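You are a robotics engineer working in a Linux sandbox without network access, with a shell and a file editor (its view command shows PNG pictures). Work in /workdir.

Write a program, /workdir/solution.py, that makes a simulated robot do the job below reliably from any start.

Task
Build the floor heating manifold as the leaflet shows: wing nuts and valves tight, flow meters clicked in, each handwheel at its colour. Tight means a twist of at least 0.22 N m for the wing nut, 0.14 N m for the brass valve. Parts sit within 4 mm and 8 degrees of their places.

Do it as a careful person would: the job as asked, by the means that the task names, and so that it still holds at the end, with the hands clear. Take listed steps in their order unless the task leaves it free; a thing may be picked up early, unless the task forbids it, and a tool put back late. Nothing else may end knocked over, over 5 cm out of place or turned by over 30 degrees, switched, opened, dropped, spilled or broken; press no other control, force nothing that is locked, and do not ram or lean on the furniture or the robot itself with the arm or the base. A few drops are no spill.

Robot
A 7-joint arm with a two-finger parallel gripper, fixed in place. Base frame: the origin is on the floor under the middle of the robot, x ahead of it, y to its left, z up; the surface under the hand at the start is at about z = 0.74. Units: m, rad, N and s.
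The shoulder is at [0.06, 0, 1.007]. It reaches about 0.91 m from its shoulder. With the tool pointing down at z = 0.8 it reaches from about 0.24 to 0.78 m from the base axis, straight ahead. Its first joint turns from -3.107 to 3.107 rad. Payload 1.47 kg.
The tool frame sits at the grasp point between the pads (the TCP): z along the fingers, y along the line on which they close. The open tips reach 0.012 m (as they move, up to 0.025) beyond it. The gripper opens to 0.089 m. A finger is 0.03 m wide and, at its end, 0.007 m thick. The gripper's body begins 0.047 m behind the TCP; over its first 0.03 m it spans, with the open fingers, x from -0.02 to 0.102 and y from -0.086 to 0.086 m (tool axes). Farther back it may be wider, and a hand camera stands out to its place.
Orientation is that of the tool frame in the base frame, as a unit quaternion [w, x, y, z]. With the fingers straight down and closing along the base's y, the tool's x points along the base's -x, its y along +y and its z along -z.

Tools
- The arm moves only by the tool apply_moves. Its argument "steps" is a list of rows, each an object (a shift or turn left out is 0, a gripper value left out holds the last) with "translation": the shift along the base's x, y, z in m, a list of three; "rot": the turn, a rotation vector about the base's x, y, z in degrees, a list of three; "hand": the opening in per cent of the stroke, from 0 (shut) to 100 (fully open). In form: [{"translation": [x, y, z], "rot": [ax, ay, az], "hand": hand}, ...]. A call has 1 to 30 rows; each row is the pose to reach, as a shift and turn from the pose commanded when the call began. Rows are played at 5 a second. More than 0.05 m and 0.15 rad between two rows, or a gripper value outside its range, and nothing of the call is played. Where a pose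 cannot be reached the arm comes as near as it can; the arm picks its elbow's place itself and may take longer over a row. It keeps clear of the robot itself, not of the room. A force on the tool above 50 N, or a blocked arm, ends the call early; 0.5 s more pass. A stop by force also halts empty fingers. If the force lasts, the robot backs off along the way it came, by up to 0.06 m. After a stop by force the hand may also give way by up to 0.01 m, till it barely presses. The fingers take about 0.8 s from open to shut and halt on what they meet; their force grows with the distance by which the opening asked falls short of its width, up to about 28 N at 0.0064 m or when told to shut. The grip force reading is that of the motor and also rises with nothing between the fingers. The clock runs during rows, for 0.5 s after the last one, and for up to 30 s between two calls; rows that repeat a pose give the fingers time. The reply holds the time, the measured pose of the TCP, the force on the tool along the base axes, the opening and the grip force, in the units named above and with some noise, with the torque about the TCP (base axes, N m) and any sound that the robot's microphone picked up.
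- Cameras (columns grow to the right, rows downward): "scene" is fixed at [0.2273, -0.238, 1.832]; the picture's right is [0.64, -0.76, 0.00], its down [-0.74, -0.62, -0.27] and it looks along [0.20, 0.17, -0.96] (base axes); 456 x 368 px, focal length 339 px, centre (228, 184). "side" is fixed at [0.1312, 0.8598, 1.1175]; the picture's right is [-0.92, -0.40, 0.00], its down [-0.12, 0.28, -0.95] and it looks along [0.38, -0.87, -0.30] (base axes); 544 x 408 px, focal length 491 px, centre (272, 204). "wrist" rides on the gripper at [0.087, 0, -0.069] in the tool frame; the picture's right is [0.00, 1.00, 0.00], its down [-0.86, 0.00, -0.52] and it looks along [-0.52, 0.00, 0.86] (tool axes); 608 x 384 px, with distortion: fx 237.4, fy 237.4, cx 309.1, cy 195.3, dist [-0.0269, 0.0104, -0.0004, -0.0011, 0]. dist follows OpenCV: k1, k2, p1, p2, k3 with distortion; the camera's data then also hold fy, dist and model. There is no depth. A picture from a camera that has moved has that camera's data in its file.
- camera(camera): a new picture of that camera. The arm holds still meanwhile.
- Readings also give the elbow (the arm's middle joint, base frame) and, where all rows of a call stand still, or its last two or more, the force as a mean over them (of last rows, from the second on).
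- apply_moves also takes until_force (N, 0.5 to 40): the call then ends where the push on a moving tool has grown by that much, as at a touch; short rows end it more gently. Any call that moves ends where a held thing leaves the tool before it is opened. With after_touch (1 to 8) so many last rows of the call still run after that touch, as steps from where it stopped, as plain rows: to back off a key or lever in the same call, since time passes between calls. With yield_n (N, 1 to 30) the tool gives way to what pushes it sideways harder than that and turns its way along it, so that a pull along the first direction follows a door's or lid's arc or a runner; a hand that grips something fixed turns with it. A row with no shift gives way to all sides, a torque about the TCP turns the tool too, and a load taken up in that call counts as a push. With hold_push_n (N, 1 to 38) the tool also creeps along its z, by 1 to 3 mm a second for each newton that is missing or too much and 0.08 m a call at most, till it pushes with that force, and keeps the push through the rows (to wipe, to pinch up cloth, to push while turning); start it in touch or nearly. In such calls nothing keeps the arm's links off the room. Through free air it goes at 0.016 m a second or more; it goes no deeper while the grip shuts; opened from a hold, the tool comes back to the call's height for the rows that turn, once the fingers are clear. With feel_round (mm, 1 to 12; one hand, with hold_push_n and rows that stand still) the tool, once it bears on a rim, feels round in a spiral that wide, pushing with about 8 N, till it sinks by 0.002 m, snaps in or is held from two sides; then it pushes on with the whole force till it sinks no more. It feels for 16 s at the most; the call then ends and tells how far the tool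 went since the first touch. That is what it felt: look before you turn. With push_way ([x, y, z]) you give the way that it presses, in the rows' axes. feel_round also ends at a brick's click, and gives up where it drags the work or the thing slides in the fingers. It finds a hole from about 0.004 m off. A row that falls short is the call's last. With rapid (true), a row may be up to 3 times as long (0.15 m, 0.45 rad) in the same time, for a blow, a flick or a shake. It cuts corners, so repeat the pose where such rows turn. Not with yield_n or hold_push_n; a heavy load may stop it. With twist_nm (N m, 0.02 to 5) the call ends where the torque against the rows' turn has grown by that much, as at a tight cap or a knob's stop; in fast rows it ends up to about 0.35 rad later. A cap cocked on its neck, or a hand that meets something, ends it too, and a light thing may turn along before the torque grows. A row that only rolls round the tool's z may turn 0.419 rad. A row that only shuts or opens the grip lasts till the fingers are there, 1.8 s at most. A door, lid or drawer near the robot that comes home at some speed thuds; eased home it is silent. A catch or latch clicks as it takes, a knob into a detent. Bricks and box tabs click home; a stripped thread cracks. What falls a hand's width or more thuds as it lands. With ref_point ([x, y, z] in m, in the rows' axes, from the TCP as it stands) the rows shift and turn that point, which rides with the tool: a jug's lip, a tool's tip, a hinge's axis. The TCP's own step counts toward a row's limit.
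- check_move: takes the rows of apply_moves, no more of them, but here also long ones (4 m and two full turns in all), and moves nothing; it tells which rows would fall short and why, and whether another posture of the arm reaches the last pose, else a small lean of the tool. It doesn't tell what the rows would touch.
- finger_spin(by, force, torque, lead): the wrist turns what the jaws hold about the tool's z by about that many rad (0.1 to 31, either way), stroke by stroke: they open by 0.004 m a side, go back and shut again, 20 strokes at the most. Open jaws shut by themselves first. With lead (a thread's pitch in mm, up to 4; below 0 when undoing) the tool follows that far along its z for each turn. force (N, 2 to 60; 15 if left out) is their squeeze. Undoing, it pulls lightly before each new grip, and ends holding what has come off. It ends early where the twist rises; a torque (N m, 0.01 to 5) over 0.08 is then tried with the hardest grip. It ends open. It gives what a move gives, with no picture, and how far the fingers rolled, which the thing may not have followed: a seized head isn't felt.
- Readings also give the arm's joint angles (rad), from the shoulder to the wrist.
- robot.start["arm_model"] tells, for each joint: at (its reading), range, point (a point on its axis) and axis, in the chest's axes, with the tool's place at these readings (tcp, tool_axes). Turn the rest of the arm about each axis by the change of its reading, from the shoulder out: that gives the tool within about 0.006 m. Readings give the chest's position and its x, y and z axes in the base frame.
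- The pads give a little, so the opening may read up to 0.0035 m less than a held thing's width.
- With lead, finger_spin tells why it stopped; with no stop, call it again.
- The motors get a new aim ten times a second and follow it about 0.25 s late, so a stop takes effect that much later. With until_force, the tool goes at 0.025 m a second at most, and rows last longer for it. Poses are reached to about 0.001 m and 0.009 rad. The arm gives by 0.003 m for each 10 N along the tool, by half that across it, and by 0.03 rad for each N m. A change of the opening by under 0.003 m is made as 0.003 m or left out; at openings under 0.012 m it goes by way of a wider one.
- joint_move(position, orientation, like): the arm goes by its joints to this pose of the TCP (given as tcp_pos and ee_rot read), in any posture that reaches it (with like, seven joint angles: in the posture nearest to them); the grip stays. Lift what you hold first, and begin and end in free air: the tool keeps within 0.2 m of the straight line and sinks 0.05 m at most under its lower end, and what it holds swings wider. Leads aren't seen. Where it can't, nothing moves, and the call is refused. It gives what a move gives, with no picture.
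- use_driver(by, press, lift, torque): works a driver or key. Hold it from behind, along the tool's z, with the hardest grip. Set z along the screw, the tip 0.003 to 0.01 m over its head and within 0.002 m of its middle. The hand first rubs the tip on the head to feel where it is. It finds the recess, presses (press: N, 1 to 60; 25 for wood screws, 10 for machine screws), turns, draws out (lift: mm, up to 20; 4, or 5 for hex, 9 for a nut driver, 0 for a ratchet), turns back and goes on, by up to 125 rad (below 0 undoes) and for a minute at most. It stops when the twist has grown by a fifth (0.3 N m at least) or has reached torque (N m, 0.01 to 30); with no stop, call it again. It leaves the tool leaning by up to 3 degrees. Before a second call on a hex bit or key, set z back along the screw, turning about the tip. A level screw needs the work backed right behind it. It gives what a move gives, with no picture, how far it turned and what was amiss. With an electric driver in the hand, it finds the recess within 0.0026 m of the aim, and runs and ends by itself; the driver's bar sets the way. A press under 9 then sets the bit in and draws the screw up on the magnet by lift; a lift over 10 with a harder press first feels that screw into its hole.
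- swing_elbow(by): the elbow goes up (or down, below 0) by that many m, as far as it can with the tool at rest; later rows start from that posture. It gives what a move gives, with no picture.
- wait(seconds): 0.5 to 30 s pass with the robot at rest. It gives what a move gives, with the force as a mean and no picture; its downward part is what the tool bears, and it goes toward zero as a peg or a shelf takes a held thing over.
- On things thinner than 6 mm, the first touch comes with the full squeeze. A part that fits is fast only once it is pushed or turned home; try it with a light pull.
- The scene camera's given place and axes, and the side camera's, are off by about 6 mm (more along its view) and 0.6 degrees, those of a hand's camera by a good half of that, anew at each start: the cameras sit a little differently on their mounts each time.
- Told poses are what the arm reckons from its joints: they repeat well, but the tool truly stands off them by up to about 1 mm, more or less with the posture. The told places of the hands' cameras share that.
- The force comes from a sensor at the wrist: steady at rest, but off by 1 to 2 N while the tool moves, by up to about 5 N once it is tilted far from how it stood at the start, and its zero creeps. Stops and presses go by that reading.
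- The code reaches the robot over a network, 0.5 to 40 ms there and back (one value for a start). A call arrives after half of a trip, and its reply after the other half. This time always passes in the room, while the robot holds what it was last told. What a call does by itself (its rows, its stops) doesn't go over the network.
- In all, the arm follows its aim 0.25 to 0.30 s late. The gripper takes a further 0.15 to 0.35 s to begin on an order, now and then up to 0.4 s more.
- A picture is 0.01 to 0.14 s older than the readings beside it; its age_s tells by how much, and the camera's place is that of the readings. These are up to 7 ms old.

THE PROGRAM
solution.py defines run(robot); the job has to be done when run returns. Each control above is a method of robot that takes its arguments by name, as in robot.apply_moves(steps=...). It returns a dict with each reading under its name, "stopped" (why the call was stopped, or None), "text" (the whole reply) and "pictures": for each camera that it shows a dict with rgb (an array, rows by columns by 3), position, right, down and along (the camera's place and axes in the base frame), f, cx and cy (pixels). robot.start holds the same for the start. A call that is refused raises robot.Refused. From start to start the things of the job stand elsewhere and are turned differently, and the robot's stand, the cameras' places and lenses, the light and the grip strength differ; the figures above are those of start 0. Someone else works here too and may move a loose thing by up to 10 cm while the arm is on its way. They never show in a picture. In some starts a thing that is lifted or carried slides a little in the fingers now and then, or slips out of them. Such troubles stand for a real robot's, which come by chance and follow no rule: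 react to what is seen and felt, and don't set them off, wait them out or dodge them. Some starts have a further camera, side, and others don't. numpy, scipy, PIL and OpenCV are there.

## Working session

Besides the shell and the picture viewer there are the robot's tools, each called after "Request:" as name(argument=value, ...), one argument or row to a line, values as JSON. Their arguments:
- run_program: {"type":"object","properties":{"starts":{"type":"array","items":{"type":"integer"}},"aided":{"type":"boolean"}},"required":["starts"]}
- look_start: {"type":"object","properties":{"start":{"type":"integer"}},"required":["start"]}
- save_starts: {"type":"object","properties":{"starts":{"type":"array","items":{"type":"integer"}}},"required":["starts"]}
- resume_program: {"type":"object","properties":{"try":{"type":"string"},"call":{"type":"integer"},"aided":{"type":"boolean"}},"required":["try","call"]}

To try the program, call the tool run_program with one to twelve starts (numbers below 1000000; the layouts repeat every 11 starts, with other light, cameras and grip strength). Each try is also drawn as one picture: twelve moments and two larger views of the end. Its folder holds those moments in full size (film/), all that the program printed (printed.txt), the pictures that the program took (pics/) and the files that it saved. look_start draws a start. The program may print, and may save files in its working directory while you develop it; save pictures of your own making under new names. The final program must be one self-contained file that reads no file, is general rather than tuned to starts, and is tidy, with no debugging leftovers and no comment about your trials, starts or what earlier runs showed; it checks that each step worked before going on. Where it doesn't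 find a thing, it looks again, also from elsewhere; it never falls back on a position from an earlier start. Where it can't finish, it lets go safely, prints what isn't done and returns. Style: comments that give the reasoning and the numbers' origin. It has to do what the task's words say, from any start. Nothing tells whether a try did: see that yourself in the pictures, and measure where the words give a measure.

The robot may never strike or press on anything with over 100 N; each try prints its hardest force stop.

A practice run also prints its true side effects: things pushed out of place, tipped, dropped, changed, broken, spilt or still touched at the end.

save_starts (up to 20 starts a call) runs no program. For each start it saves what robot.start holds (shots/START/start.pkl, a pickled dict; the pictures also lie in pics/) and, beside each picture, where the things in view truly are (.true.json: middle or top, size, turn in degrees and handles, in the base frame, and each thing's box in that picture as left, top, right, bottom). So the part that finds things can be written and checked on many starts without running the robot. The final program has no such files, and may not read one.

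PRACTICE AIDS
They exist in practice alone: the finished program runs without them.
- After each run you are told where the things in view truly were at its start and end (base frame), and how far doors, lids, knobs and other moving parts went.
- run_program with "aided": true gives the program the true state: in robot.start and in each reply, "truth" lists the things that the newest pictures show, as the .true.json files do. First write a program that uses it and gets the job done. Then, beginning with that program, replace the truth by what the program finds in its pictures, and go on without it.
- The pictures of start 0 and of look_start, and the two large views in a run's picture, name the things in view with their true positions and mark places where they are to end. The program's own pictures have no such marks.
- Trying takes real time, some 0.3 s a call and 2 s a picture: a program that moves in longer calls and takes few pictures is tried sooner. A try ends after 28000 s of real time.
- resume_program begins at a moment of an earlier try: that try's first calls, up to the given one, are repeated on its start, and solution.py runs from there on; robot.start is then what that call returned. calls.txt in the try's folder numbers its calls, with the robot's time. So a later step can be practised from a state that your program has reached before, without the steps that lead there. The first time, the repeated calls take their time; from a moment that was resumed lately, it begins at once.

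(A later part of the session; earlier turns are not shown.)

```bash
cd /workdir && cat src/c_shapes.py src/d_match.py
```

```text
# ---------------------------------------------------------------- shapes (mm)

TABLE, WOOD, STEEL, GLASS, PAPER, BRASS, RED, BLUE, YELLOW, GREEN, ORANGE, PURPLE = range(12)
WHEEL_COLOURS = {"yellow": YELLOW, "green": GREEN, "orange": ORANGE, "purple": PURPLE}


def box(x, y, z):
    return np.array([(a, b, c) for a in x for b in y for c in z], float)


def rod(diameter, ends, axis=2, at=(0, 0), sides=20):
    """The corners of a round or six-sided piece along one of the axes."""
    angles = np.arange(sides) * 2 * np.pi / sides
    ring = np.c_[np.cos(angles), np.sin(angles)] * diameter / 2 + at
    return np.array([np.insert(point, axis, end) for point in ring for end in ends])


class Shape:
    """Convex pieces, each of one material, with points on their faces and edges for pictures and clearances."""

    def __init__(self, pieces, spacing):
        self.spacing = spacing * MM
        hulls = [ConvexHull(corners * MM) for corners, _ in pieces]
        planes = [np.unique(hull.equations.round(6) + 0.0, axis=0) for hull in hulls]
        self.planes, self.first = np.vstack(planes), np.cumsum([0] + [len(p) for p in planes[:-1]])
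        self.corners = np.vstack([hull.points for hull in hulls])
        self.middle = (self.corners.min(0) + self.corners.max(0)) / 2
        self.radius = norm(self.corners - self.middle, axis=1).max()
        self.hulls, self.materials = hulls, [material for _, material in pieces]

    @cached_property
    def faces(self):
        """Evenly spread points of the outer surface: points, normals, materials."""
        rows = []
        for hull, material in zip(self.hulls, self.materials):
            a, b, c = hull.points[hull.simplices].transpose(1, 0, 2)
            area = np.cumsum(norm(np.cross(b - a, c - a), axis=1)) / 2 / self.spacing ** 2
            n = np.arange(int(area[-1])) + 0.5
            i, along = np.searchsorted(area, n), np.sqrt(n * 0.7548777 % 1)[:, None]
            across = (n * 0.5698403 % 1)[:, None]  # steps of the plastic number leave no clumps or gaps
            points = a[i] + along * (b[i] - a[i] + across * (c[i] - b[i]))
            rows.append(np.c_[points, hull.equations[i, :3], np.full(len(n), material)])
        rows = np.vstack(rows)
        rows = rows[self.distance(rows[:, :3] + 0.3 * MM * rows[:, 3:6]) > 0]
        return rows[:, :3], rows[:, 3:6], rows[:, 6].astype(int)

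    @cached_property
    def edges(self):
        """Points on the pieces' edges: points, tangents, both faces' normals, lengths, materials."""
        rows = []
        for hull, material in zip(self.hulls, self.materials):
            for i, k in np.ndindex(hull.neighbors.shape):
                one, other = hull.equations[[i, hull.neighbors[i, k]], :3]
                if i < hull.neighbors[i, k] and one @ other < 0.9999:
                    a, b = hull.points[np.delete(hull.simplices[i], k)]
                    length = norm(b - a)
                    n = int(np.ceil(length / self.spacing))
                    rows += [np.r_[a + (b - a) * (j + 0.5) / n, unit(b - a), one, other, length / n, material]
                             for j in range(n)]
        rows = np.array(rows)
        return rows[:, :3], rows[:, 3:6], rows[:, 6:9], rows[:, 9:12], rows[:, 12], rows[:, 13].astype(int)

    @cached_property
    def skin(self):
        return np.vstack([self.faces[0], self.edges[0]])

    def distance(self, points):
        """How far each point lies outside, below 0 inside; near corners it errs on the safe side."""
        return np.maximum.reduceat(points @ self.planes[:, :3].T + self.planes[:, 3], self.first, 1).min(1)

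    def hides(self, eye, points):
        """Whether the shape lies between the eye and each point."""
        rays = points - eye
        slope = (rays @ self.planes[:, :3].T).astype(np.float32)
        t = -(self.planes @ np.r_[eye, 1]).astype(np.float32) / np.where(slope == 0, 1e-12, slope)
        enter = np.maximum.reduceat(np.where(slope < 0, t, 0), self.first, 1)
        leave = np.minimum.reduceat(np.where(slope < 0, 9, t), self.first, 1)
        return (enter < np.minimum(leave - 1e-4, 1 - 0.4 * MM / norm(rays, axis=1)[:, None])).any(1)


def bar_shape(band):
    """Origin in the tube's middle; the inlet is at -x and the outlets point to -y, as when it is built in."""
    cuts = (-138, -108, -95, 95, 108, 138)
    pieces = [(box(cuts[i:i + 2], (-17, 17), (-17, 17)), band if i % 2 else STEEL) for i in range(5)]
    pieces += [(rod(45, ends, 0, sides=6), BRASS) for ends in ((-152, -138), (138, 152))]
    pieces += [(rod(24, (-168, -152), 0), BRASS)]
    pieces += [(rod(24, (17, 25.5), 2, (x, 0)), STEEL) for x in STATIONS]
    pieces += [(rod(14, (-33, -17), 1, (x, 0), 12), BRASS) for x in STATIONS]
    return Shape(pieces, 4)


def board_shape():
    pieces = [(box((-175, 175), (-115, 95), (0, BOARD_TOP)), WOOD)]
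    for x in STUDS:
        pieces += [(box((x - 11, x + 11), (-79, 79), (BOARD_TOP, 34)), STEEL), (rod(8, (34, STUD_TOP), 2, (x, 0)), STEEL)]
        pieces += [(box((x - 11, x + 11), (y - 3, y + 3), (34, 44)), STEEL) for y in (-75, -29, 29, 75)]
    return Shape(pieces, 6)


def nut_shape():
    wing = ((7, 3), (12, 3), (21, 12), (20.5, 19), (18, 21), (11, 19.5), (7, 11))
    wings = [np.array([(side * x, y, z) for x, z in wing for y in (-1.5, 1.5)]) for side in (-1, 1)]
    return Shape([(corners, STEEL) for corners in [rod(16, (0, 11))] + wings], 1.6)


def leaflet_shape():
    """A card that stands like a tent; origin in the middle of its front edge."""
    return Shape([(np.array([(x, y, z) for x in (-212, 212) for y, z in ((-3, 0), (150, 286), (303, 0))]), PAPER)], 12)


# The round parts have their origin in the middle of their foot, and z up along their axis.
SHAPES = {
    "meter": Shape([(rod(15, (0, 7)), BRASS), (rod(22, (7, 14)), BRASS), (rod(25, (14, 27)), RED),
                    (rod(15.5, (27, 57)), GLASS)], 2),
    "valve": Shape([(rod(15, (0, 7)), BRASS), (rod(27, (7, 22), sides=6), BRASS), (rod(17, (22, 26)), BRASS),
                    (rod(7.5, (26, 38), sides=12), STEEL)], 1.6),
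    "nut": nut_shape(),
    "strap": Shape([(box((-11, 11), (-74, 74), (0, 5)), STEEL)]
                   + [(box((-11, 11), ends, (-9, 0)), STEEL) for ends in ((-74, -71), (71, 74))], 3),
    "red bar": bar_shape(RED),
    "blue bar": bar_shape(BLUE),
    "rack": Shape([(box((-105, 105), (-52, 52), (0, 16)), WOOD)], 5),
    "board": board_shape(),
    "leaflet": leaflet_shape(),
    **{f"{name} wheel": Shape([(rod(30, (0, 22)), colour)], 2) for name, colour in WHEEL_COLOURS.items()},
}


def fingertip(opening):
    """How far the tips reach beyond the TCP: the fingers swing on 55 mm links, so 12 mm when open and 25 mm shut."""
    return -0.030 + np.sqrt(0.055 ** 2 - (opening / 2 - 0.009) ** 2)


@lru_cache(maxsize=None)
def hand_shape(opening_mm, whole=True):
    """The hand in the tool's frame, a little larger than it is; if not whole, what its own camera sees of it."""
    tip, half = fingertip(opening_mm * MM) / MM, opening_mm / 2
    # Pad, its mount, inner and outer link: half their width, and their outline, out from the pad and back from the tip.
    finger = ((15, [(0, 0), (7, 0), (0, 44), (8, 44)]), (9.5, [(5, 14), (14, 14), (5, 40), (14, 40)]),
              (16, [(0, 36), (14, 34), (19, 43), (22, 70), (0, 70)]),
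              (9, [(14, 37), (34, 52), (53 - half / 5, 57 + half / 3), (53 - half / 5, 66 + half / 3), (0, 104), (0, 60)]))
    pieces = [np.array([(x, side * (half + out), tip - behind) for out, behind in outline for x in (-width, width)])
              for width, outline in finger for side in (-1, 1)]
    pieces += [np.vstack([box((-21, 29), (-51, 51), [-46]), box((-39, 39), (-51, 51), [-150])])]
    if whole:
        camera = ((35, -148), (35, -133), (73, -80), (103, -59), (115, -86))
        pieces += [box((-56, -20), (-19, 19), (-122, -81)), box((-50, 50), (-50, 50), (-230, -150)),
                   np.array([(x, y, z) for x, z in camera for y in (-17, 17)])]
    return Shape([(corners, TABLE) for corners in pieces], 10)


class Thing:
    """Something on the table: its kind, its pose, and whether it is still to be built in."""

    def __init__(self, kind, pose, loose=True):
        self.kind, self.shape, self.pose, self.loose = kind, SHAPES[kind], pose, loose
        self.failures = []  # the hand's attitudes in grasps of it that went wrong

    @property
    def middle(self):
        return self.pose(self.shape.middle)

    @property
    def upright(self):
        return self.pose.R[2, 2] > np.cos(20 * DEG)


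# ---------------------------------------------------------------- matching shapes to pictures

# Seen from the table's colour, each material lies along a ray in the plane of the two log colour ratios:
# its direction and spread in degrees, and the distance from which on a pixel counts as that material.
HUES = {STEEL: (128, 50, 0.12), PAPER: (128, 50, 0.12), GLASS: (95, 80, 0.09), BRASS: (-79, 22, 0.27),
        RED: (-4, 34, 0.38), BLUE: (130, 28, 0.5), YELLOW: (-88, 15, 0.5), GREEN: (-160, 35, 0.35),
        ORANGE: (-57, 22, 0.45), PURPLE: (72, 28, 0.4)}


def ramp(x):
    return np.clip(x + 0.5, 0, 1)


def read_picture(view, table_colour):
    """Gives the view its maps: how much each pixel looks like each material, and its edges by direction."""
    smooth = cv2.GaussianBlur(view.rgb, (0, 0), 0.7)
    colour = log_colour(smooth)
    a, b = np.moveaxis(colour[..., :2] - table_colour, -1, 0)
    light = colour[..., 2] - np.median(colour[:len(colour) * 3 // 5, :, 2])
    hue, distance = np.arctan2(b, a) / DEG, np.hypot(a, b)
    looks = np.zeros((12,) + a.shape, np.float32)
    for material, (direction, spread, least) in HUES.items():
        looks[material] = ramp(2 - 2 * np.abs(wrap(hue - direction, 360)) / spread) * ramp(1.2 * (distance / least - 1))
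    looks[[STEEL, PAPER, GLASS]] *= ramp(colour[..., 2] * 2 - 7.6)  # the black fingers have no colour either
    looks[[STEEL, PAPER]] *= ramp(5 - 10 * distance)
    looks[BRASS] = np.maximum(looks[BRASS], 0.6 * ramp(4 * (light - 0.7)))  # a gleam on brass is white
    looks[YELLOW] *= 0.5 + 0.5 * ramp(3 * (distance + 0.8 * light - 0.7))  # brass that strong in colour is dark
    looks[WOOD] = ramp(-14 * (a + 0.6 * b + 0.04)) * ramp(4 - 8 * distance)
    view.looks = looks

    # The edge maps are 1 on an edge's crest however strong it is, and hold twice its normal's angle.
    gx, gy = (cv2.Sobel(np.log(smooth + 25), cv2.CV_32F, *order, scale=1 / 8) for order in ((1, 0), (0, 1)))
    xx, yy, xy = (gx * gx).sum(2), (gy * gy).sum(2), (gx * gy).sum(2)
    crest = cv2.dilate(xx + yy, np.ones((3, 3), np.uint8)) + 0.004
    view.ridges = np.dstack([(xx - yy) / crest, 2 * xy / crest])
    return view


class Sighting:
    """What a view should show of a thing at about its pose: its faces, its edges and a rim of background."""

    def __init__(self, view, thing, others=(), most=260):
        self.view, shape, pose = view, thing.shape, thing.pose
        eye = pose.inv()(view.camera.p)

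        def towards_eye(points):
            return (eye - points) / norm(eye - points, axis=1)[:, None]

        def thin(chosen, limit):
            chosen = np.flatnonzero(chosen)
            return chosen[np.linspace(0, len(chosen) - 1, min(limit, len(chosen))).astype(int)], max(1, len(chosen) / limit)

        points, normals, materials = shape.faces
        rays = towards_eye(points)
        facing = (normals * rays).sum(1)
        # Steel that mirrors the table has the table's colour.
        mirrors = (materials == STEEL) & ((2 * facing[:, None] * normals - rays) @ pose.R[2] < 0.1)
        k, share = thin((facing > 0.1) & ~mirrors, most)
        faces, face_materials, areas = points[k], materials[k], facing[k] * share * shape.spacing ** 2

        points, tangents, one, other, lengths, materials = shape.edges
        rays = towards_eye(points)
        front_one, front_other = (one * rays).sum(1) > 0, (other * rays).sum(1) > 0
        outline = front_one != front_other
        k, share = thin(outline | (front_one & front_other & ((one * other).sum(1) < 0.6)), most)
        outward = np.cross(tangents[k], rays[k])
        lengths = lengths[k] * share * norm(outward, axis=1) * np.where(outline[k], 1, 0.6)
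        outward *= (np.sign((outward * (one + other)[k]).sum(1)) / (norm(outward, axis=1) + 1e-9))[:, None]
        edges, tangents, outline = points[k], tangents[k], outline[k]
        rim = edges[outline] + outward[outline] * max(2.5 * MM, shape.spacing)

        points = np.vstack([faces, edges, rim])
        role = np.repeat([0, 1, 2], [len(faces), len(edges), len(rim)])
        seen = ~shape.hides(eye, np.where(role[:, None] == 2, 2 * points - eye, points))
        weight = np.r_[areas, lengths, lengths[outline]] * seen
        # A small piece of another material, like a band or a stem, tells more than its area.
        weight[role == 0] /= (np.bincount(face_materials, weight[role == 0], 12) + 2e-5)[face_materials] ** 0.65
        weight[role == 0] *= np.where(np.isin(face_materials, (RED, BLUE)), 2.5, 1)
        whole = np.array([weight[role == r].sum() for r in range(3)]) + 1e-12
        seen &= view.shows(pose(points), others)
        self.share = weight[seen & (role == 1)].sum() / whole[1]
        self.points, self.role, self.weight = pose(points[seen]), role[seen], (weight / whole[role])[seen]
        self.material = np.r_[face_materials, materials[k], materials[k][outline]][seen]
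        on_edge = self.points[self.role == 1]
        along = view.project(on_edge + tangents[seen[role == 1]] @ pose.R.T * MM) - view.project(on_edge)
        angle = 2 * np.arctan2(along[:, 0], -along[:, 1])
        self.normals = np.c_[np.cos(angle), np.sin(angle)]

    def scores(self, turns, shifts):
        """How well the picture agrees after each of these moves of the thing: about 1 at best, 0 for bare table."""
        if not len(self.points):
            return np.zeros(len(shifts))
        pixels = self.view.project(self.points @ turns.transpose(0, 2, 1) + shifts[:, None]).astype(np.float32)
        rows, columns = self.view.rgb.shape[:2]
        stacked = np.stack([pixels[..., 0], np.clip(pixels[..., 1], 0, rows - 1) + rows * self.material], -1)
        looks = cv2.remap(self.view.looks.reshape(-1, columns), stacked.astype(np.float32), None, cv2.INTER_LINEAR)
        score = looks @ (self.weight * np.array([0.6, 0, -0.4])[self.role])
        if len(self.normals):
            ridges = cv2.remap(self.view.ridges, np.ascontiguousarray(pixels[:, self.role == 1]), None, cv2.INTER_LINEAR)
            score += 0.8 * (ridges * self.normals).sum(2) @ self.weight[self.role == 1]
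        return score


def fit(thing, views, others, freedom, rounds=5, tries=60):
    """Moves the thing to where the views show it best, and returns its score and how many views' worth was seen.

    Each row of freedom is a turn about the thing's middle and a shift, by about as much as it may be off.
    The search draws moves at random and narrows in on the best of them."""
    sightings = [s for s in (Sighting(view, thing, others) for view in views) if s.share > 0.15]
    if not sightings:
        return 0.0, 0.0
    middle, random = thing.middle, np.random.default_rng(0)
    weights = np.array([1 / norm(s.view.camera.p - middle) for s in sightings])
    weights /= weights @ [max(s.share, 0.6) for s in sightings]

    def scores(steps):
        moves = steps @ freedom
        turns = Rotation.from_rotvec(moves[:, :3]).as_matrix()
        shifts = middle - turns @ middle + moves[:, 3:]
        return weights @ [s.scores(turns, shifts) for s in sightings] - 0.004 * (steps ** 2).sum(1)

    mean, spread = np.zeros(len(freedom)), np.ones(len(freedom))
    for _ in range(rounds):
        steps = np.vstack([mean, mean + spread * random.standard_normal((tries, len(mean)))])
        best = steps[np.argsort(-scores(steps))[:max(4, tries // 10)]]
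        rank = 1 / np.arange(1, len(best) + 1)
        mean = np.average(best, 0, rank)
        spread = 0.7 * np.sqrt(np.average((best - mean) ** 2, 0, rank)) + 0.3 * spread
    move = mean @ freedom
    thing.pose = thing.pose.turned(move[:3], middle).shifted(move[3:])
    return scores(mean[None])[0], sum(s.share for s in sightings)


def on_table(shift, angle):
    """The freedom of a thing that rests on the table."""
    return np.array([np.r_[0, 0, 0, X * shift], np.r_[0, 0, 0, Y * shift], np.r_[Z * angle, 0, 0, 0]])
```

```bash
cd /workdir && cat src/e_find.py z_debug.py 2>/dev/null || cat src/z_debug.py; cat mk.sh; cat ls.py rv.py rs.py; ls
```

```text
# ---------------------------------------------------------------- finding things

def lying(angle, roll=0):
    return turn(X * angle * DEG) @ turn(Z * roll * DEG)


# The ways in which each kind can rest on a flat top, and after how many degrees its look from above repeats.
RESTS = {
    "meter": [(lying(99), 360), (np.eye(3), 0)],
    "valve": [(lying(90), 360), (np.eye(3), 60)],
    "nut": [(lying(90), 360), (np.eye(3), 180)],
    "wheel": [(np.eye(3), 0), (lying(90), 180)],
    "strap": [(np.eye(3), 180)],
    "bar": [(np.eye(3), 360)],
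    "rack": [(np.eye(3), 180)],
}
RACK_HOLES = np.array([(x, y, 9) for x in (-81, -27, 27, 81) for y in (-30, 30)]) * MM


def family(kind):
    return kind.split()[-1]


def sunk(thing, others):
    """How deep the thing reaches into one of the others."""
    near = [o for o in others if norm(o.middle - thing.middle) < o.shape.radius + thing.shape.radius]
    return -min([0] + [o.shape.distance((o.pose.inv() @ thing.pose)(thing.shape.skin)).min() for o in near])


class Search:
    """Looks for things in a set of views, within a rectangle of the board's frame."""

    def __init__(self, views, board, things, low=(-0.65, -0.36), high=(0.7, 0.42)):
        self.views, self.board, self.things, self.low, self.high = views, board, things, np.array(low), np.array(high)

    def plan(self, material, height, cell):
        """How much the level at this height looks like the material, from above; unseen places count as 0."""
        x, y = np.meshgrid(*(np.arange(a, b, cell) for a, b in zip(self.low, self.high)))
        points = self.board(np.stack([x, y, np.full_like(x, height)], -1))
        total, weight = 0, 0.3
        for view in self.views:
            looks = view.sample(view.looks[material], points)
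            seen = view.sample(np.ones_like(view.looks[0]), points) > 0.99
            seen[seen] = view.shows(points[seen])
            # Nothing counts that a known thing hides, nor what has the leaflet right behind it.
            telling = seen & (looks > 0.2)
            beyond = view.on_level(view.project(points[telling]), self.board.p[2] - 10 * MM) if telling.any() else points[telling]
            seen[telling] = (view.shows(points[telling], self.things)
                             & view.shows(beyond, [t for t in self.things if t.kind == "leaflet"]))
            total, weight = total + looks * seen, weight + seen
        return (total / weight).astype(np.float32)

    def guesses(self, kind, rest, period, count):
        """Poses at which the upper faces of the resting shape correlate best with the plans."""
        shape = SHAPES[kind]
        points, normals, materials = shape.faces
        lift = Z * -(shape.corners @ rest[2]).min() - rest @ shape.middle * [1, 1, 0]
        top = (normals @ rest[2] > 0.3) & ~shape.hides(rest[2] * 5, points)
        points, areas, materials = points[top] @ rest.T + lift, normals[top] @ rest[2], materials[top]
        cell = max(2.5 * MM, shape.spacing)
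        half = int(shape.radius / cell) + 9
        plans = {m: self.plan(m, points[materials == m, 2].mean(), cell) for m in set(materials)}
        angles = np.arange(0, period or 1, max(4, min(20, 0.4 / shape.radius))) * DEG
        response = []
        for angle in angles:
            at = np.round(points @ turn(Z * angle)[:2].T / cell).astype(int) + half
            total = 0
            for m, plan in plans.items():
                kernel = np.zeros((2 * half + 1,) * 2, np.float32)
                np.add.at(kernel, tuple(at[materials == m].T[::-1]), areas[materials == m])
                kernel = cv2.GaussianBlur(kernel, (0, 0), 0.8) - cv2.GaussianBlur(kernel, (0, 0), 4)
                total = total + cv2.filter2D(plan, -1, kernel / areas[materials == m].sum() ** 0.5)
            response.append(total)
        response, poses = np.array(response), []
        cells = np.dstack(np.meshgrid(*map(np.arange, response.shape[:0:-1])))
        spot = np.maximum(7.5, 0.8 * np.abs(points[:, :2]).max(0) / cell)
        for _ in range(count):
            k, row, column = np.unravel_index(response.argmax(), response.shape)
            place = Pose(turn(Z * angles[k]), np.r_[self.low + cell * np.array([column, row]), 0])
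            poses.append(self.board @ place @ Pose(rest, lift))
            # The same spot stays open for a clearly different turn: ends are easily mixed up from above.
            alike = np.abs(wrap(angles - angles[k], (period or 360) * DEG)) < 70 * DEG
            offsets = (cells - (column, row)) @ turn(Z * angles[k])[:2, :2]
            response[alike[:, None, None] & (np.abs(offsets) < spot).all(2)] = -np.inf
        return poses

    def find(self, kind, count=1, least=0.42):
        """The best matches of this kind, up to count of them, that stand clear of the known things."""
        trials = []
        for rest, period in RESTS[family(kind)]:
            for pose in self.guesses(kind, rest, period, 3 + 3 * count if period == 360 else 2 + 2 * count):
                thing = Thing(kind, pose)
                thing.pose = pose.shifted(Z * self.support(thing.middle))
                trials.append((thing, on_table(4 * MM, min(0.25, 8 * MM / thing.shape.radius))))
        for rack in [t for t in self.things if t.kind == "rack" and kind in ("meter", "valve")]:
            trials += [(Thing(kind, rack.pose @ Pose(turn(Z * np.pi / 2), hole)), on_table(0.7 * MM, 0.3))
                       for hole in RACK_HOLES]
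        for thing, freedom in trials:
            solid = [t for t in self.things if t.kind != "rack" or not self.in_rack(thing)]
            thing.score = fit(thing, self.best_views(thing), solid, freedom)[0]
        found = []
        for thing in sorted((t for t, _ in trials if t.score > 0.6 * least), key=lambda t: -t.score):
            if all(norm(thing.middle - t.middle) > 15 * MM for t in found):
                thing.score = self.settle(thing)
                if thing.score > least and sunk(thing, [t for t in self.things + found if t.kind != "rack"]) < 5 * MM:
                    found.append(thing)
        return sorted(found, key=lambda t: -t.score)[:count]

    def leaflet(self):
        """The leaflet, by its lower edge: paper just behind the edge, table before it and beyond its ends."""
        cell = 5 * MM
        plan, trials = self.plan(PAPER, 0, cell), []
        kernel = np.zeros((121, 121), np.float32)
        kernel[54:66, 10:111], kernel[60:66, 18:103] = -1, 1
        for angle in range(-40, 41, 2):
            turned = cv2.warpAffine(kernel, cv2.getRotationMatrix2D((60, 60), -angle, 1), (121, 121))
            response = cv2.filter2D(plan, -1, turned / (kernel > 0).sum(), borderType=cv2.BORDER_CONSTANT)
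            response[:int(-self.low[1] / cell)] = -1  # it stands behind the board
            trials.append((response.max(), angle, cv2.minMaxLoc(response)[3]))
        score, angle, at = max(trials)
        thing = Thing("leaflet", self.board @ Pose(turn(Z * angle * DEG), np.r_[self.low + cell * np.array(at), 0]), False)
        thing.score = score
        return [thing] if score > 0.25 else []

    def best_views(self, thing, count=3):
        views = [v for v in self.views if v.shows(thing.middle[None])[0]]
        return sorted(views, key=lambda v: norm(v.camera.p - thing.middle))[:count]

    def support(self, point):
        """The height of the wooden top under this point, 0 on the bare table."""
        for thing in self.things:
            if thing.kind in ("board", "rack") and thing.shape.distance(thing.pose.inv()(point)[None] * [1, 1, 0])[0] <= 0:
                return thing.shape.hulls[0].max_bound[2]
        return 0.0

    def in_rack(self, thing):
        return any(t.kind == "rack" and norm(t.pose(RACK_HOLES) - thing.pose.p, axis=1).min() < 4 * MM
                   for t in self.things)

    def settle(self, thing):
        """Refines the pose; a part may also lean on something, if that fits clearly better."""
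        views, others = self.best_views(thing), [t for t in self.things if t is not thing]
        angle = min(0.1, 2.5 * MM / thing.shape.radius)
        score = fit(thing, views, others, on_table(1.5 * MM, angle))[0]
        if len(views) < 2 or thing.kind == "rack" or self.in_rack(thing):
            return score
        leaning = Thing(thing.kind, thing.pose)
        for size in 2, 1.5, 0.7:
            better = fit(leaning, views, others, size * np.diag([angle] * 3 + [1.5 * MM] * 3), 6, 90)[0]
        if better < score + 0.09:
            return score
        thing.pose = leaning.pose
        return better - 0.05


# ---- debugging only
import sys as _sys, time as _time, pickle as _pickle, traceback as _tb
_log = open('log.txt', 'w'); _S = {'n': 0, 'pic': 0, 'truth': None, 'job': None, 't': 0}
def L(*a):
    _log.write(' '.join(map(str, a)) + '\n'); _log.flush()
def _f(v, k=1000, d=1): return '[' + ' '.join(('%.' + str(d) + 'f') % (x * k) for x in v) + ']'
def _b(p):
    b = getattr(_S['job'].bench, 'board', None) if _S['job'] else None
    return _f(b.inv()(p) if b else p)
_SKIP = ('t', 'tcp_pos', 'ee_rot', 'contact_force', 'wrist_torque', 'opening', 'grasp_force', 'joint angles', 'elbow', 'chest position', 'chest axes', "joints allow a turn about the tool's z of", 'mean force')
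class _Robot:
    def __init__(s, r): s.r = r; s.start = r.start; s.Refused = r.Refused
    def __getattr__(s, name):
        def call(**kw):
            f = _sys._getframe(1); who = []
            while f and len(who) < 3:
                if f.f_code.co_name not in ('step', 'wrapped', '<listcomp>'): who.append(f.f_code.co_name)
                f = f.f_back
            try: r = getattr(s.r, name)(**kw)
            except s.Refused as e:
                L('   REFUSED', name, e); raise
            _S['n'] += 1
            if r.get('truth'): _S['truth'] = r['truth']
            if name == 'camera':
                _S['pic'] += 1; L('  #%d pic %d' % (_S['n'], _S['pic']), '<'.join(who))
                j = _S['job']
                if r.get('truth') and j and j.bench.held:
                    h = j.bench.held; m = (j.arm.pose @ j.bench.grasp.tool.inv())(h.shape.middle)
                    for t in (r['truth']['things'] if isinstance(r['truth'], dict) else r['truth']):
                        if norm(np.array(t['centre']) - m) < 0.02: L('     truth in tool', _f(j.arm.pose.R.T @ (np.array(t['centre']) - m)), 'tilt', t['tilt'], 'believed %.0f' % (np.arccos((j.arm.pose @ j.bench.grasp.tool.inv()).R[2, 2]) / DEG))
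                return r
            _S['t'] = r['t']
            extra = ' / '.join(x[:110] for x in r['text'].split('\n') if x.split(':')[0] not in _SKIP and 'changed by as much' not in x)
            L('  #%d t%.0f' % (_S['n'], r['t']), '<'.join(who), {k: v for k, v in kw.items() if k not in ('steps', 'position', 'orientation', 'like')} or '', _b(np.array(r['tcp_pos'])), 'q7 %.2f' % r['joint angles'][6], 'F', _f(r['contact_force'], 1), 'Tz %.2f' % r['wrist_torque'][2], 'o %.1f' % (r['opening'] * 1000), 'STOP' if r['stopped'] else '', extra)
            return r
        return call
def _wrap(cls, name, say):
    f = getattr(cls, name)
    def wrapped(self, *a, **k):
        t0 = _time.process_time()
        try: r = f(self, *a, **k)
        except Trouble as e:
            L(name, 'TROUBLE', e); raise
        L(name, say(self, a, r), '(%.1fs)' % (_time.process_time() - t0)); return r
    setattr(cls, name, wrapped)
def _th(t): return '%s %s tilt %.0f' % (t.kind, _b(t.middle), np.arccos(np.clip(t.pose.R[2, 2], -1, 1)) / DEG)
_wrap(Planner, 'best', lambda s, a, p: p and '%s cost %.1f w %.1f open %.1f builds %s -> %s' % (_th(p.thing), p.cost, p.grasp.width * 1000, p.grasp.opening * 1000, p.builds, _b(p.goal.p)))
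_wrap(Bench, 'confirm', lambda s, a, r: '%s %s score %.2f seen %.2f' % (_th(a[0]), r, *_S['fit']))
_wrap(Bench, 'update', lambda s, a, r: 'missing %s; ' % s.missing() + '; '.join(_th(t) + ' %.2f' % getattr(t, 'score', 0) for t in s.things if t.loose))
_wrap(Bench, 'take_stock', lambda s, a, r: 'board %s %.2f mount %s colours %s' % (_f(s.board.p), heading(s.board.R[:, 0]) / DEG, _f(s.mount.p), s.colours))
_wrap(Job, 'install', lambda s, a, r: 'DONE %s t=%.0f' % (_th(r), _S['t']))
_wrap(Job, 'measure', lambda s, a, r: '%s yaw %.2f score %.2f' % (_th(a[0]), heading(s.bench.board.R.T @ a[0].pose.R[:, 0]) / DEG, r))
def print(*a):
    import builtins; L('TROUBLE' if 'again' in str(a) else 'PRINT', *a)
    if 'again' not in str(a): builtins.print(*a)
_fit0 = fit
def fit(*a, **k):
    _S['fit'] = _fit0(*a, **k); return _S['fit']
_look0 = Bench.look; _views = []
def _look(s):
    v = _look0(s)
    _views.append(dict(n=_S['n'], pic=_S['pic'], camera=(v.camera.R, v.camera.p), tool=(v.tool.R, v.tool.p), opening=v.opening, f=v.f, centre=v.centre, dist=v.dist, colour=s.table_colour,
        things=[(t.kind, t.pose.R, t.pose.p, t.loose, t is s.held) for t in s.things], grasp=s.held and (s.grasp.tool.R, s.grasp.tool.p, s.grasp.width), who=_sys._getframe(1).f_code.co_name))
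    return v
Bench.look = _look
_init0 = Job.__init__
def _init(s, robot):
    _init0(s, robot); _S['job'] = s
Job.__init__ = _init
_run0 = run
def run(robot):
    try: _run0(_Robot(robot))
    except Exception: print(_tb.format_exc()[-500:]); L(_tb.format_exc())
    _pickle.dump(_views, open('views.pkl', 'wb')); print('end t=%.0f calls %d cpu %.0f' % (_S['t'], _S['n'], _time.process_time()))
#!/bin/bash
cd /workdir; cat src/[a-z]_*.py > sol_plain.py; cat src/[a-z]_*.py "$@" > solution.py
import sys,glob,re
# ls.py RUNPREFIX [from to | regex] : summary, the calls in a range, or a grep (at most 45 lines)
out=[]
def clean(l): return re.sub(r'<install|<build|<run|look<_look<|<fasten|until_|\'|stops so far: \d+(, the hardest at \d+ N)?( / )?|; looking again','',l).replace('  ',' ').strip()[:150]
for run in sorted(glob.glob(f'runs/{sys.argv[1]}*')):
    L=open(run+'/log.txt').read().split('\n'); n=0
    if len(sys.argv)>2 and sys.argv[2].isdigit():
        a,b=int(sys.argv[2]),int(sys.argv[3])
        for l in L:
            m=re.match(r'\s+#(\d+)',l); n=int(m.group(1)) if m else n
            if a<=n<=b and (len(sys.argv)>4 or 'STOP' in l or 'swing<travel' not in l and 'reach<travel' not in l): out.append(clean(l))
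    elif len(sys.argv)>2:
        for l in L:
            m=re.match(r'\s+#(\d+)',l); n=int(m.group(1)) if m else n
            if re.search(sys.argv[2],l): out.append(run[14:]+': '+('' if m else '%d '%n)+clean(l))
    else:
        o=[];tries=0;picks=0;last=None
        for l in L:
            m=re.match(r'\s+#(\d+)',l); n=int(m.group(1)) if m else n
            if re.search(r'(lower|push|start_thread)<fasten.*until_force.: (2|9)\}',l): tries+=1
            if l.startswith('confirm'): picks+=1
            if l.startswith('install DONE'): o.append('%s%d/%d'%(l.split()[2][0] if 'wheel' not in l and 'bar' not in l else 'w' if 'wheel' in l else 'b',picks,tries)); tries=picks=0; last=None
            if 'TROUBLE' in l or 'Error' in l:
                t=clean(l).replace('TROUBLE ','')[:60]; o.append('<#%d %s>'%(n,t) if t!=last else '<%d>'%n); last=t
        out.append(run[5:]+' '+' '.join(o)[:900])
print('\n'.join(out[:45])+('\n... %d more'%(len(out)-45) if len(out)>45 else ''))
from sol_plain import *
import pickle,glob,sys
from dbg import stack,draw,crop
def load(run):
    run=glob.glob(f'runs/{run}*')[0]; V=pickle.load(open(run+'/views.pkl','rb')); P=sorted(glob.glob(run+'/pics/*_wrist.png'),key=lambda p:int(p.split('/')[-1].split('_')[0]))
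    P=P[-len(V):]
    for d,p in zip(V,P): d['file']=p
    return {d['pic']:d for d in V}
def view(d,read=True):
    v=View.__new__(View); v.rgb=cv2.imread(d['file'])[...,::-1].astype('f4'); v.camera=Pose(*d['camera']); v.tool=Pose(*d['tool']); v.opening=d['opening']; v.f=d['f']; v.centre=d['centre']; v.dist=d['dist']
    T=[];h=None
    for k,R,p,l,held in d['things']:
        t=Thing(k,Pose(R,p),l); T.append(t)
        if held: h=t; t.pose=v.tool@Pose(*d['grasp'][:2]).inv()
    if read and d['colour'] is not None: read_picture(v,d['colour'])
    return v,T,h
if __name__=='__main__':
    D=load(sys.argv[1]); ims=[]; zoom=sys.argv[2]=='z'
    for n in sys.argv[3:]:
        v,T,h=view(D[int(n)],False)
        im=draw(v,[t for t in T if t.kind not in('leaflet',)],3 if zoom else 1 if len(sys.argv)>7 else 2)
        if zoom: im=im[450:1050,612:1212]
        im=np.ascontiguousarray(im); cv2.putText(im,n+' '+D[int(n)]['who'],(5,20),0,0.7,(0,0,255),2); ims.append(im)
    c=3 if zoom or len(ims)>4 else 2
    stack([ims[i:i+c] for i in range(0,len(ims),c)])
# replay of take_stock from a run's pictures
from rv import *
import time
class FA: pass
def stock(run,update=True):
    D=load(run); L=open(glob.glob(f'runs/{run}*')[0]+'/log.txt').read()
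    import re
    m=re.search(r'take_stock board \[(.*?)\] (\S+)',L); p=np.array(m.group(1).split(),float)*MM
    n=int(re.findall(r'pic (\d+)',L[:L.index('\nupdate')])[-1])
    vs=[]
    for k in range(2,n+1):
        v=view(D[k],False)[0]; v.told=v.camera; vs.append(v)
    a=FA(); a.kinematics=Kinematics(pickle.load(open('shots/0/start.pkl','rb'))); b=Bench(a)
    close,wide=vs[:-5],vs[-5:]
    b.find_board=lambda: Pose(turn(Z*float(m.group(2))*DEG),p)
    q=[[],close]; b.gaze=lambda *a: q.pop(0); w=[wide]; b.survey=lambda *a: w.pop(0) if w else []
    if not update: b.update=lambda v:None
    try: b.take_stock()
    except Exception as e:
        if update: raise
    return b,close,wide
def show(b):
    return '; '.join('%s %d,%d %.2f'%(t.kind,*(b.board.inv()(t.middle)[:2]*1000),getattr(t,'score',0)) for t in b.things[1:])
if __name__=='__main__':
    for r in sys.argv[1:]:
        b,close,wide=stock(r); print(r,b.missing(),show(b))
def bench_at(run,pic,first=14):
    D=load(run); s=int(run.split('start')[1]); a=FA(); a.kinematics=Kinematics(pickle.load(open(f'shots/{s%11}/start.pkl','rb'))); b=Bench(a)
    v,T,h=view(D[pic],False); b.things=T; b.board=T[0].pose; b.table=b.board.p[2]
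    b.table_top=Delaunay([t.middle[:2] for t in view(D[first],False)[1] if t.kind!='leaflet']); return b,h,D
base.py
cal.pkl
cal0.py
cal1.py
dbg.py
ed.py
geo.py
ls.py
mk.sh
mont.py
pics
plan.py
rect.py
rs.py
runs
rv.py
shots
sol_plain.py
solution.py
src
start0
t0.py
t1.py
t10.py
t11.py
t12.py
t13.py
t2.py
t3.py
t4.py
t5.py
t6.py
t7.py
t8.py
t9.py
t_collect.py
v
x1.py
x2.py
x3.py
x4.py
x5.py
x6.py
x7.py
z_debug.py
```

```bash
cd /workdir && cat src/b_view.py; cat t12.py
```

```text
# ---------------------------------------------------------------- pictures

class View:
    """A picture with its camera. The mount is the hand camera's true place within its told one."""

    def __init__(self, picture, mount, tool=None, opening=0.0):
        self.rgb = np.asarray(picture["rgb"], np.float32)
        self.told = Pose(np.array([picture["right"], picture["down"], picture["along"]]).T, picture["position"])
        self.camera = self.told @ mount
        self.f = np.array([picture["f"], picture.get("fy", picture["f"])])
        self.centre = np.array([picture["cx"], picture["cy"]])
        self.dist = np.array(picture.get("dist", np.zeros(5)), float)
        self.tool, self.opening = tool, opening

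    def project(self, points):
        """Pixels of base-frame points; what lies behind or far beside the camera lands outside the picture."""
        c = (points - self.camera.p) @ self.camera.R
        n = np.clip(c[..., :2] / np.maximum(c[..., 2:], 1e-4), -2.5, 2.5)
        x, y = n[..., 0], n[..., 1]
        r2 = x * x + y * y
        k1, k2, p1, p2, k3 = self.dist
        radial = 1 + r2 * (k1 + r2 * (k2 + r2 * k3))
        bent = np.stack([x * radial + 2 * p1 * x * y + p2 * (r2 + 2 * x * x),
                         y * radial + 2 * p2 * x * y + p1 * (r2 + 2 * y * y)], -1)
        return np.where(r2[..., None] < 3.2, bent, n) * self.f + self.centre

    def on_level(self, pixels, z):
        """Where the rays of these pixels meet the level z."""
        K = np.array([[self.f[0], 0, self.centre[0]], [0, self.f[1], self.centre[1]], [0, 0, 1]])
        n = cv2.undistortPoints(np.asarray(pixels, float).reshape(-1, 1, 2), K, self.dist)[:, 0]
        rays = np.c_[n, np.ones(len(n))] @ self.camera.R.T
        return self.camera.p + rays * ((z - self.camera.p[2]) / np.minimum(rays[:, 2], -1e-3))[:, None]

    def shows(self, points, things=()):
        """Which points are in the picture and hidden neither by the fingers nor by one of the things."""
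        pixels, eye = self.project(points), self.camera.p
        seen = ((pixels > 2) & (pixels < np.array(self.rgb.shape[1::-1]) - 3)).all(1)
        screens = [(thing.shape, thing.pose) for thing in things]
        if self.tool is not None:
            screens.append((hand_shape(round(self.opening / MM), False), self.tool))
        rays = (points - eye) / ((points - eye) ** 2).sum(1)[:, None] ** 0.5
        for shape, pose in screens:
            to_middle = pose(shape.middle) - eye
            near = seen & (to_middle @ to_middle - (rays @ to_middle) ** 2 < shape.radius ** 2)
            if near.any():
                inverse = pose.inv()
                seen[near] = ~shape.hides(inverse(eye), inverse(points[near]))
        return seen

    def sample(self, image, points, outside=0.0):
        """The image's values at base-frame points, given as a two-dimensional array of points."""
        return cv2.remap(image, self.project(points).astype(np.float32), None, cv2.INTER_LINEAR, borderValue=outside)


def log_colour(rgb):
    """Red over green, blue over green and brightness, as logarithms: a colour cast or exposure only shifts them."""
    r, g, b = np.moveaxis(np.log(rgb + 8), -1, 0)
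    return np.stack([r - g, b - g, (r + g + b) / 3], -1)


# ---------------------------------------------------------------- the board

# The board's frame: origin on the table under the middle between the studs, x to the right, y to the back.
# Lengths of things are in mm, as measured in the hand camera's pictures.
BOARD_TOP = 12
STATIONS = (-75, -25, 25, 75)
BAR_ROW = 52
STUDS, STUD_TOP = (-125, 125), 82
LABELS = [(0, BAR_ROW, 50, 12.7), (0, -BAR_ROW, 50, 12.7)] + [(x, -96, 20, 3.8) for x in STATIONS]


def spot_board(view, table):
    """The board's rough pose from its red and blue label (100 x 25 mm, side by side), or None."""
    step, corner = 2 * MM, np.array([-0.2, -0.9, table + BOARD_TOP * MM])
    rows, columns = np.mgrid[:900, :600]
    colour = log_colour(view.sample(view.rgb, corner + step * np.stack([columns, rows, 0 * rows], -1)))
    red, blue = colour[..., 0], colour[..., 1]
    found = []
    for mask in (red > 0.35) & (red + blue > 0.4), blue - red > 0.45:
        mask = cv2.morphologyEx(mask.astype(np.uint8), cv2.MORPH_CLOSE, np.ones((7, 7), np.uint8))
        boxes = [cv2.minAreaRect(c) for c in cv2.findContours(mask, cv2.RETR_EXTERNAL, cv2.CHAIN_APPROX_NONE)[0]]
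        found.append([(corner + step * np.r_[middle, 0], angle * DEG + (size[0] < size[1]) * np.pi / 2)
                      for middle, size, angle in boxes if 40 < max(size) < 58 and 6 < min(size) < 18])
    for supply, a in found[0]:
        for flow_back, b in found[1]:
            yaw = heading(supply - flow_back) - np.pi / 2
            if (abs(norm(supply - flow_back) - 2 * BAR_ROW * MM) < 12 * MM
                    and max(abs(wrap(a - yaw, np.pi)), abs(wrap(b - yaw, np.pi))) < 12 * DEG):
                return Pose(turn(Z * yaw), (supply + flow_back) / 2 - Z * BOARD_TOP * MM)
    return None


def find_edges(view, points, tangents, reach):
    """For points on straight edges: the sharpest change of colour within reach (pixels) across each edge.

    Returns which were found, their pixels and the edges' normals in the picture."""
    pixels = view.project(points)
    normals = (view.project(points + tangents * MM) - pixels)[:, ::-1] * [1, -1]
    normals /= norm(normals, axis=1)[:, None] + 1e-9
    offsets = np.arange(-reach - 1, reach + 1.01, 0.25)
    line = pixels[:, None] + offsets[:, None] * normals[:, None]
    smooth = cv2.GaussianBlur(view.rgb, (0, 0), 0.6)
    profile = np.stack([map_coordinates(smooth[..., k], [line[..., 1], line[..., 0]], cval=0) for k in range(3)], -1)
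    change = norm(profile[:, 8:] - profile[:, :-8], axis=2)
    peak = np.clip(change.argmax(1), 1, change.shape[1] - 2)
    before, at, after = (change[np.arange(len(peak)), peak + k] for k in (-1, 0, 1))
    offset = offsets[4 + peak] + 0.125 * (before - after) / (before - 2 * at + after - 1e-9)
    # A dark stretch is a finger or the picture's border.
    found = (at >= np.maximum(before, after)) & (at > 20) & (profile.max(2).min(1) > 70)
    return found, pixels + offset[:, None] * normals, normals


def calibrate(views, board):
    """Fits the board's pose and the hand camera's mount to the labels' edges in views from several sides.

    The told mount is off by several mm, more than the ports and studs allow."""
    points, tangents = [], []
    for x, y, half_x, half_y in LABELS:
        for side in -1, 1:
            for t in np.linspace(-0.85, 0.85, 12):
                points.append((x + t * half_x, y + side * half_y, BOARD_TOP))
                tangents.append(X)
            for t in np.linspace(-0.6, 0.6, 6 if half_y > 10 else 3):
                points.append((x + side * half_x, y + t * half_y, BOARD_TOP))
                tangents.append(Y)
    points, tangents = np.array(points) * MM, np.array(tangents)

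    def unpack(v):
        mount = Pose(turn(v[7:]), v[4:7])
        for view in views:
            view.camera = view.told @ mount
        return board.shifted(v[:3]).turned(Z * v[3]), mount

    def misses(v, edges):
        seen = unpack(v)[0](points)
        across = [((view.project(seen) - pixels) * normals).sum(1)[found]
                  for view, (found, pixels, normals) in zip(views, edges)]
        return np.concatenate(across + [v[4:7] / 0.01, v[7:] / 0.02])

    # The first search starts from each view's own sighting, as the letters would draw a wide search astray.
    v, poses = np.zeros(10), [spot_board(view, board.p[2]) or board for view in views]
    for reach in 3, 3, 2, 2:
        edges = [find_edges(view, pose(points), tangents @ pose.R.T, reach) for view, pose in zip(views, poses)]
        v = least_squares(misses, v, args=(edges,), loss="soft_l1", f_scale=0.3, x_scale=MM).x
        poses = [unpack(v)[0]] * len(views)
    left = np.abs(misses(v, edges))
    if len(left) < 0.4 * len(points) * len(views) or np.median(left) > 0.6:
        raise Trouble("the board's labels do not fit the pictures")
    return unpack(v)
from plan import *
import time,sys
from dbg import stack
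class FakeArm: pass
def bench_for(s):
    st=pickle.load(open(f'shots/{s}/start.pkl','rb')); a=FakeArm(); a.kinematics=Kinematics(st); b=Bench(a)
    T,board=layout(s); b.board=board; b.table=board.p[2]; b.things=T+[Thing('leaflet',board@Pose(p=(0,0.22,0)),False)]
    if s==7: b.things=[t for t in b.things if not(t.kind=='strap' and board.inv()(t.middle)[1]>0.1)]
    b.table_top=Delaunay([t.middle[:2] for t in b.things if t.kind!='leaflet']); return b
def seats(board):
    P=lambda *p: board@Pose(p=np.array(p)*MM)
    return [('red bar',P(0,52,51)),('blue bar',P(0,-52,51))]+[('strap',P(x,0,68)) for x in STUDS]+[('nut',P(x,0,74)) for x in STUDS]+[('meter',P(x,52,70.5)) for x in STATIONS]+[('valve',P(x,-52,70)) for x in STATIONS]+[(c+' wheel',P(x,-52,96)) for c,x in zip(WHEEL_COLOURS,STATIONS)]
def simulate(b,verbose=True):
    pl=Planner(b); out=[]; t0=time.time(); fails=0
    for kind,seat in seats(b.board):
        o=kind[:5]+':'
        for k in range(5):
            ts=[t for t in b.things if t.kind==kind and t.loose]; p=pl.best(ts,seat)
            if not p:
                sh=pl.shove(ts)
                if not sh: o+=' FAIL'; fails+=1; break
                o+=' shove(%d,h%.0f)'%(heading(b.board.R.T@sh[2])/DEG,1000*(sh[1](hand(0).corners)[:,2].min()-b.table)); sh[0].pose=sh[0].pose.shifted(sh[2]*0.9); continue
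            p.thing.pose=p.goal; o+=' %.1f'%p.cost
            if p.builds: p.thing.loose=False; break
            if p.thing.upright: p.thing.pose=Pose(turn(Z*heading(p.goal.R[:,0])),np.r_[p.goal.p[:2],b.table+(0 if family(kind) not in('bar','strap') else p.goal.p[2]-b.table)])
        out.append(o)
    return '%.0fs '%(time.time()-t0)+'; '.join(out)
def one(s): print(s,simulate(bench_for(s)),flush=True)
if __name__=='__main__':
    from multiprocessing import Pool
    with Pool(2) as p: p.map(one,[int(a) for a in sys.argv[1:]] or range(11),1)
```

```bash
cd /workdir && ls runs | tail -8; ls runs/017_start0; python3 ls.py 017_start0 'push<|fasten.*force' | cut -c1-170 | head -40
```

```text
015_start4
015_start6
016_start0
016_start1
016_start7
017_start0
017_start1
018_start0
calls.txt
film
film.png
log.txt
pics
printed.txt
solution.py
views.pkl
0: #45 t82 lower {force: 9} [-0.5 51.5 72.4] q7 1.65 F [-0.9 0.1 -5.3] Tz -0.06 o 33.9 STOP
0: #66 t108 lower {force: 9} [1.0 -51.8 73.1] q7 1.68 F [-0.4 0.2 -5.4] Tz 0.03 o 33.9 STOP
0: #87 t136 lower {force: 9} [-125.7 0.6 90.1] q7 0.43 F [-0.7 -0.1 1.2] Tz 0.02 o 21.9 STOP
0: #106 t161 lower {force: 9} [125.1 3.6 90.2] q7 -0.19 F [-0.9 0.4 0.8] Tz 0.02 o 21.9 STOP
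0: #155 t232 start_thread {force: 2} [-125.0 -0.2 108.4] q7 -2.25 F [-1.0 0.8 0.0] Tz 0.03 o 14.7 STOP
0: #263 t416 start_thread {force: 2} [125.2 -0.6 108.2] q7 -2.13 F [-0.9 -0.9 0.1] Tz 0.01 o 15.6 STOP
0: #343 t555 push {force: 2} [-76.6 53.5 124.9] q7 -0.11 F [-0.1 -0.5 -0.2] Tz 0.01 o 15.6
0: #344 t560 push {force: 36} [-77.4 54.6 120.6] q7 -0.10 F [-14.1 -3.1 32.2] Tz -0.01 o 15.6 heard: snap
0: #405 t647 push {force: 2} [-26.8 53.6 123.7] q7 -0.06 F [-0.3 -0.6 0.2] Tz 0.01 o 15.3 STOP
0: #406 t652 push {force: 36} [-27.2 53.9 122.0] q7 -0.06 F [0.6 -0.8 -0.6] Tz 0.00 o 15.3 STOP heard: snap
0: #452 t720 push {force: 2} [23.1 53.3 124.6] q7 -0.17 F [-0.4 -0.7 -0.2] Tz 0.00 o 15.6
0: #453 t725 push {force: 36} [22.7 54.5 120.7] q7 -0.17 F [-2.2 -2.1 1.0] Tz 0.03 o 15.6 STOP heard: snap
0: #526 t832 push {force: 2} [73.5 53.0 123.9] q7 0.09 F [-0.4 -0.7 -0.1] Tz 0.01 o 15.6
0: #527 t837 push {force: 36} [73.3 53.0 122.1] q7 0.10 F [-1.2 -0.4 0.4] Tz 0.01 o 15.6 STOP heard: snap
0: #556 t874 start_thread {force: 2} [-75.5 -52.2 112.5] q7 -1.97 F [-3.5 0.2 -0.6] Tz 0.00 o 23.1 STOP
0: #566 t890 start_thread {force: 2} [-75.6 -50.3 113.8] q7 -1.96 F [-1.1 -0.8 0.3] Tz 0.01 o 23.1 STOP
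0: #615 t969 start_thread {force: 2} [-24.5 -51.5 111.3] q7 -2.10 F [-2.1 1.8 -0.9] Tz 0.01 o 23.1 STOP
0: #624 t983 start_thread {force: 2} [-24.3 -48.4 112.8] q7 -2.09 F [-1.3 -1.1 0.6] Tz 0.01 o 23.1 STOP
0: #634 t999 start_thread {force: 2} [-24.7 -49.6 112.2] q7 -2.08 F [-1.2 -1.1 0.1] Tz 0.01 o 23.1 STOP
0: #721 t1135 start_thread {force: 2} [24.2 -52.4 109.5] q7 -2.23 F [-4.1 1.4 -0.8] Tz 0.01 o 22.8 STOP
0: #831 t1314 start_thread {force: 2} [75.0 -51.1 111.1] q7 -2.02 F [-1.8 -1.3 0.5] Tz 0.03 o 22.8 STOP
0: #875 t1388 push {force: 2} [-75.4 -51.5 136.8] q7 0.13 F [0.0 -1.5 1.1] Tz 0.02 o 30.0 STOP
0: #876 t1395 push {force: 36} [-75.7 -50.6 125.0] q7 0.14 F [-2.0 -2.6 2.6] Tz 0.02 o 30.0 STOP
0: #882 t1404 fasten {force: 2} [-76.1 -49.9 141.9] q7 0.13 F [-0.8 -1.4 1.1] Tz 0.02 o 0.0 STOP
0: #883 t1408 fasten {force: 36} [-76.3 -49.4 141.9] q7 0.13 F [-1.2 -1.4 2.7] Tz 0.02 o 0.0 STOP
0: #899 t1428 push {force: 2} [-24.4 -51.0 136.4] q7 0.15 F [-0.8 -1.3 1.6] Tz 0.02 o 30.0 STOP
0: #900 t1434 push {force: 36} [-24.8 -49.6 124.1] q7 0.14 F [-13.9 -1.5 34.1] Tz 0.03 o 30.0
0: #907 t1445 fasten {force: 2} [-24.9 -50.3 141.8] q7 0.14 F [-0.8 -1.4 1.3] Tz 0.02 o 0.0 STOP
0: #908 t1449 fasten {force: 36} [-24.9 -49.9 141.8] q7 0.14 F [-1.3 -1.5 2.9] Tz 0.01 o 0.0 STOP
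```

```bash
cd /workdir && cat x4.py | head -50; python3 ls.py 017_start0 'tighten' | sed -n '1,3p;34,45p' | cut -c1-160
```

```text
from rs import *
import re
np.set_printoptions(precision=1,suppress=True,linewidth=150)
res={}
for run in sys.argv[1:]:
    D=load(run); L=open(glob.glob(f'runs/{run}*')[0]+'/log.txt').read()
    for k,d in D.items():
        if not d['grasp']: continue
        v,T,h=view(d); kind=family(h.kind)
        m=re.search(r'pic %d .*\n\s+truth in tool \[(.*?)\] tilt (\d+) believed (\d+)'%k,L)
        P0=h.pose; m0=h.middle; x,y,z=v.tool.R.T; ray=unit(m0-v.camera.p); across=np.cross(y,ray)
        s0=fit(h,[v],[],1e-6*on_table(MM,0.01),1,4)[0]
        fr=np.array([np.r_[0,0,0,across*2*MM],np.r_[0,0,0,ray*1.0*MM],np.r_[y*min(0.08,5*MM/h.shape.radius),0,0,0]])
        for size in 1,0.4: s2,seen2=fit(h,[v],[],size*fr,tries=90)
        res.setdefault(kind+(' up' if z@P0.R[:,2]<-0.95 else ''),[]).append('%d:%.1f/%.1f/%.0f(%s) %.2f>%.2f'%(k,across@(h.middle-m0)*1000,ray@(h.middle-m0)*1000,turn_vector(h.pose.R@P0.R.T)@y/DEG,m and int(m.group(2))-int(m.group(3)),s0,s2))
for k,v in res.items(): print(k,' | '.join(v).replace('(None)','').replace('(0)','').replace('0.','.'))
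0: #159 t240 fingers<tighten [-124.8 -0.1 107.5] q7 2.59 F [-0.3 0.0 0.2] Tz 0.01 o 51.9
0: #160 t242 tighten [-124.5 0.8 107.4] q7 -0.52 F [-0.5 0.0 0.3] Tz 0.01 o 51.9
0: #161 t244 fingers<tighten [-125.2 -0.1 107.3] q7 -0.52 F [-2.3 1.6 0.5] Tz 0.03 o 14.7
0: #192 t309 tighten [-124.2 0.1 102.3] q7 -0.51 F [-0.6 0.0 -0.2] Tz 0.01 o 51.9
0: #193 t311 fingers<tighten [-124.4 -0.4 102.2] q7 -0.51 F [-2.6 1.5 0.1] Tz 0.04 o 14.7
0: #194 t313 tighten {twist_nm: 0.22} [-125.4 0.1 101.9] q7 2.61 F [-0.8 3.5 -0.1] Tz 0.04 o 14.7
0: #195 t315 fingers<tighten [-123.9 0.0 101.7] q7 2.61 F [-0.3 -0.4 -0.1] Tz 0.01 o 51.9
0: #196 t317 tighten [-125.1 0.5 102.0] q7 -0.51 F [-0.2 -0.6 -0.1] Tz 0.01 o 51.9
0: #197 t319 fingers<tighten [-125.4 0.1 102.0] q7 -0.51 F [-1.4 0.2 0.0] Tz 0.00 o 14.7
0: #198 t321 tighten {twist_nm: 0.22} [-124.5 -0.2 101.6] q7 2.61 F [-1.1 0.2 -0.1] Tz -0.02 o 14.7
0: #199 t323 fingers<tighten [-124.5 -0.2 101.6] q7 2.61 F [-0.4 -0.3 -0.1] Tz 0.02 o 51.9
0: #200 t325 tighten [-124.7 0.3 101.8] q7 -0.50 F [-0.7 0.0 -0.2] Tz 0.02 o 51.9
0: #201 t327 fingers<tighten [-125.0 0.0 101.7] q7 -0.50 F [-1.7 1.3 0.0] Tz 0.03 o 14.7
0: #202 t329 tighten {twist_nm: 0.22} [-124.4 0.6 101.3] q7 1.29 F [-0.7 -0.2 0.0] Tz -0.13 o 15.6 STOP stopped in row 7: the torque grew by the amount a
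0: #203 t330 tighten [-124.7 0.2 101.3] q7 1.35 F [0.1 -0.8 0.0] Tz 0.08 o 15.6
```

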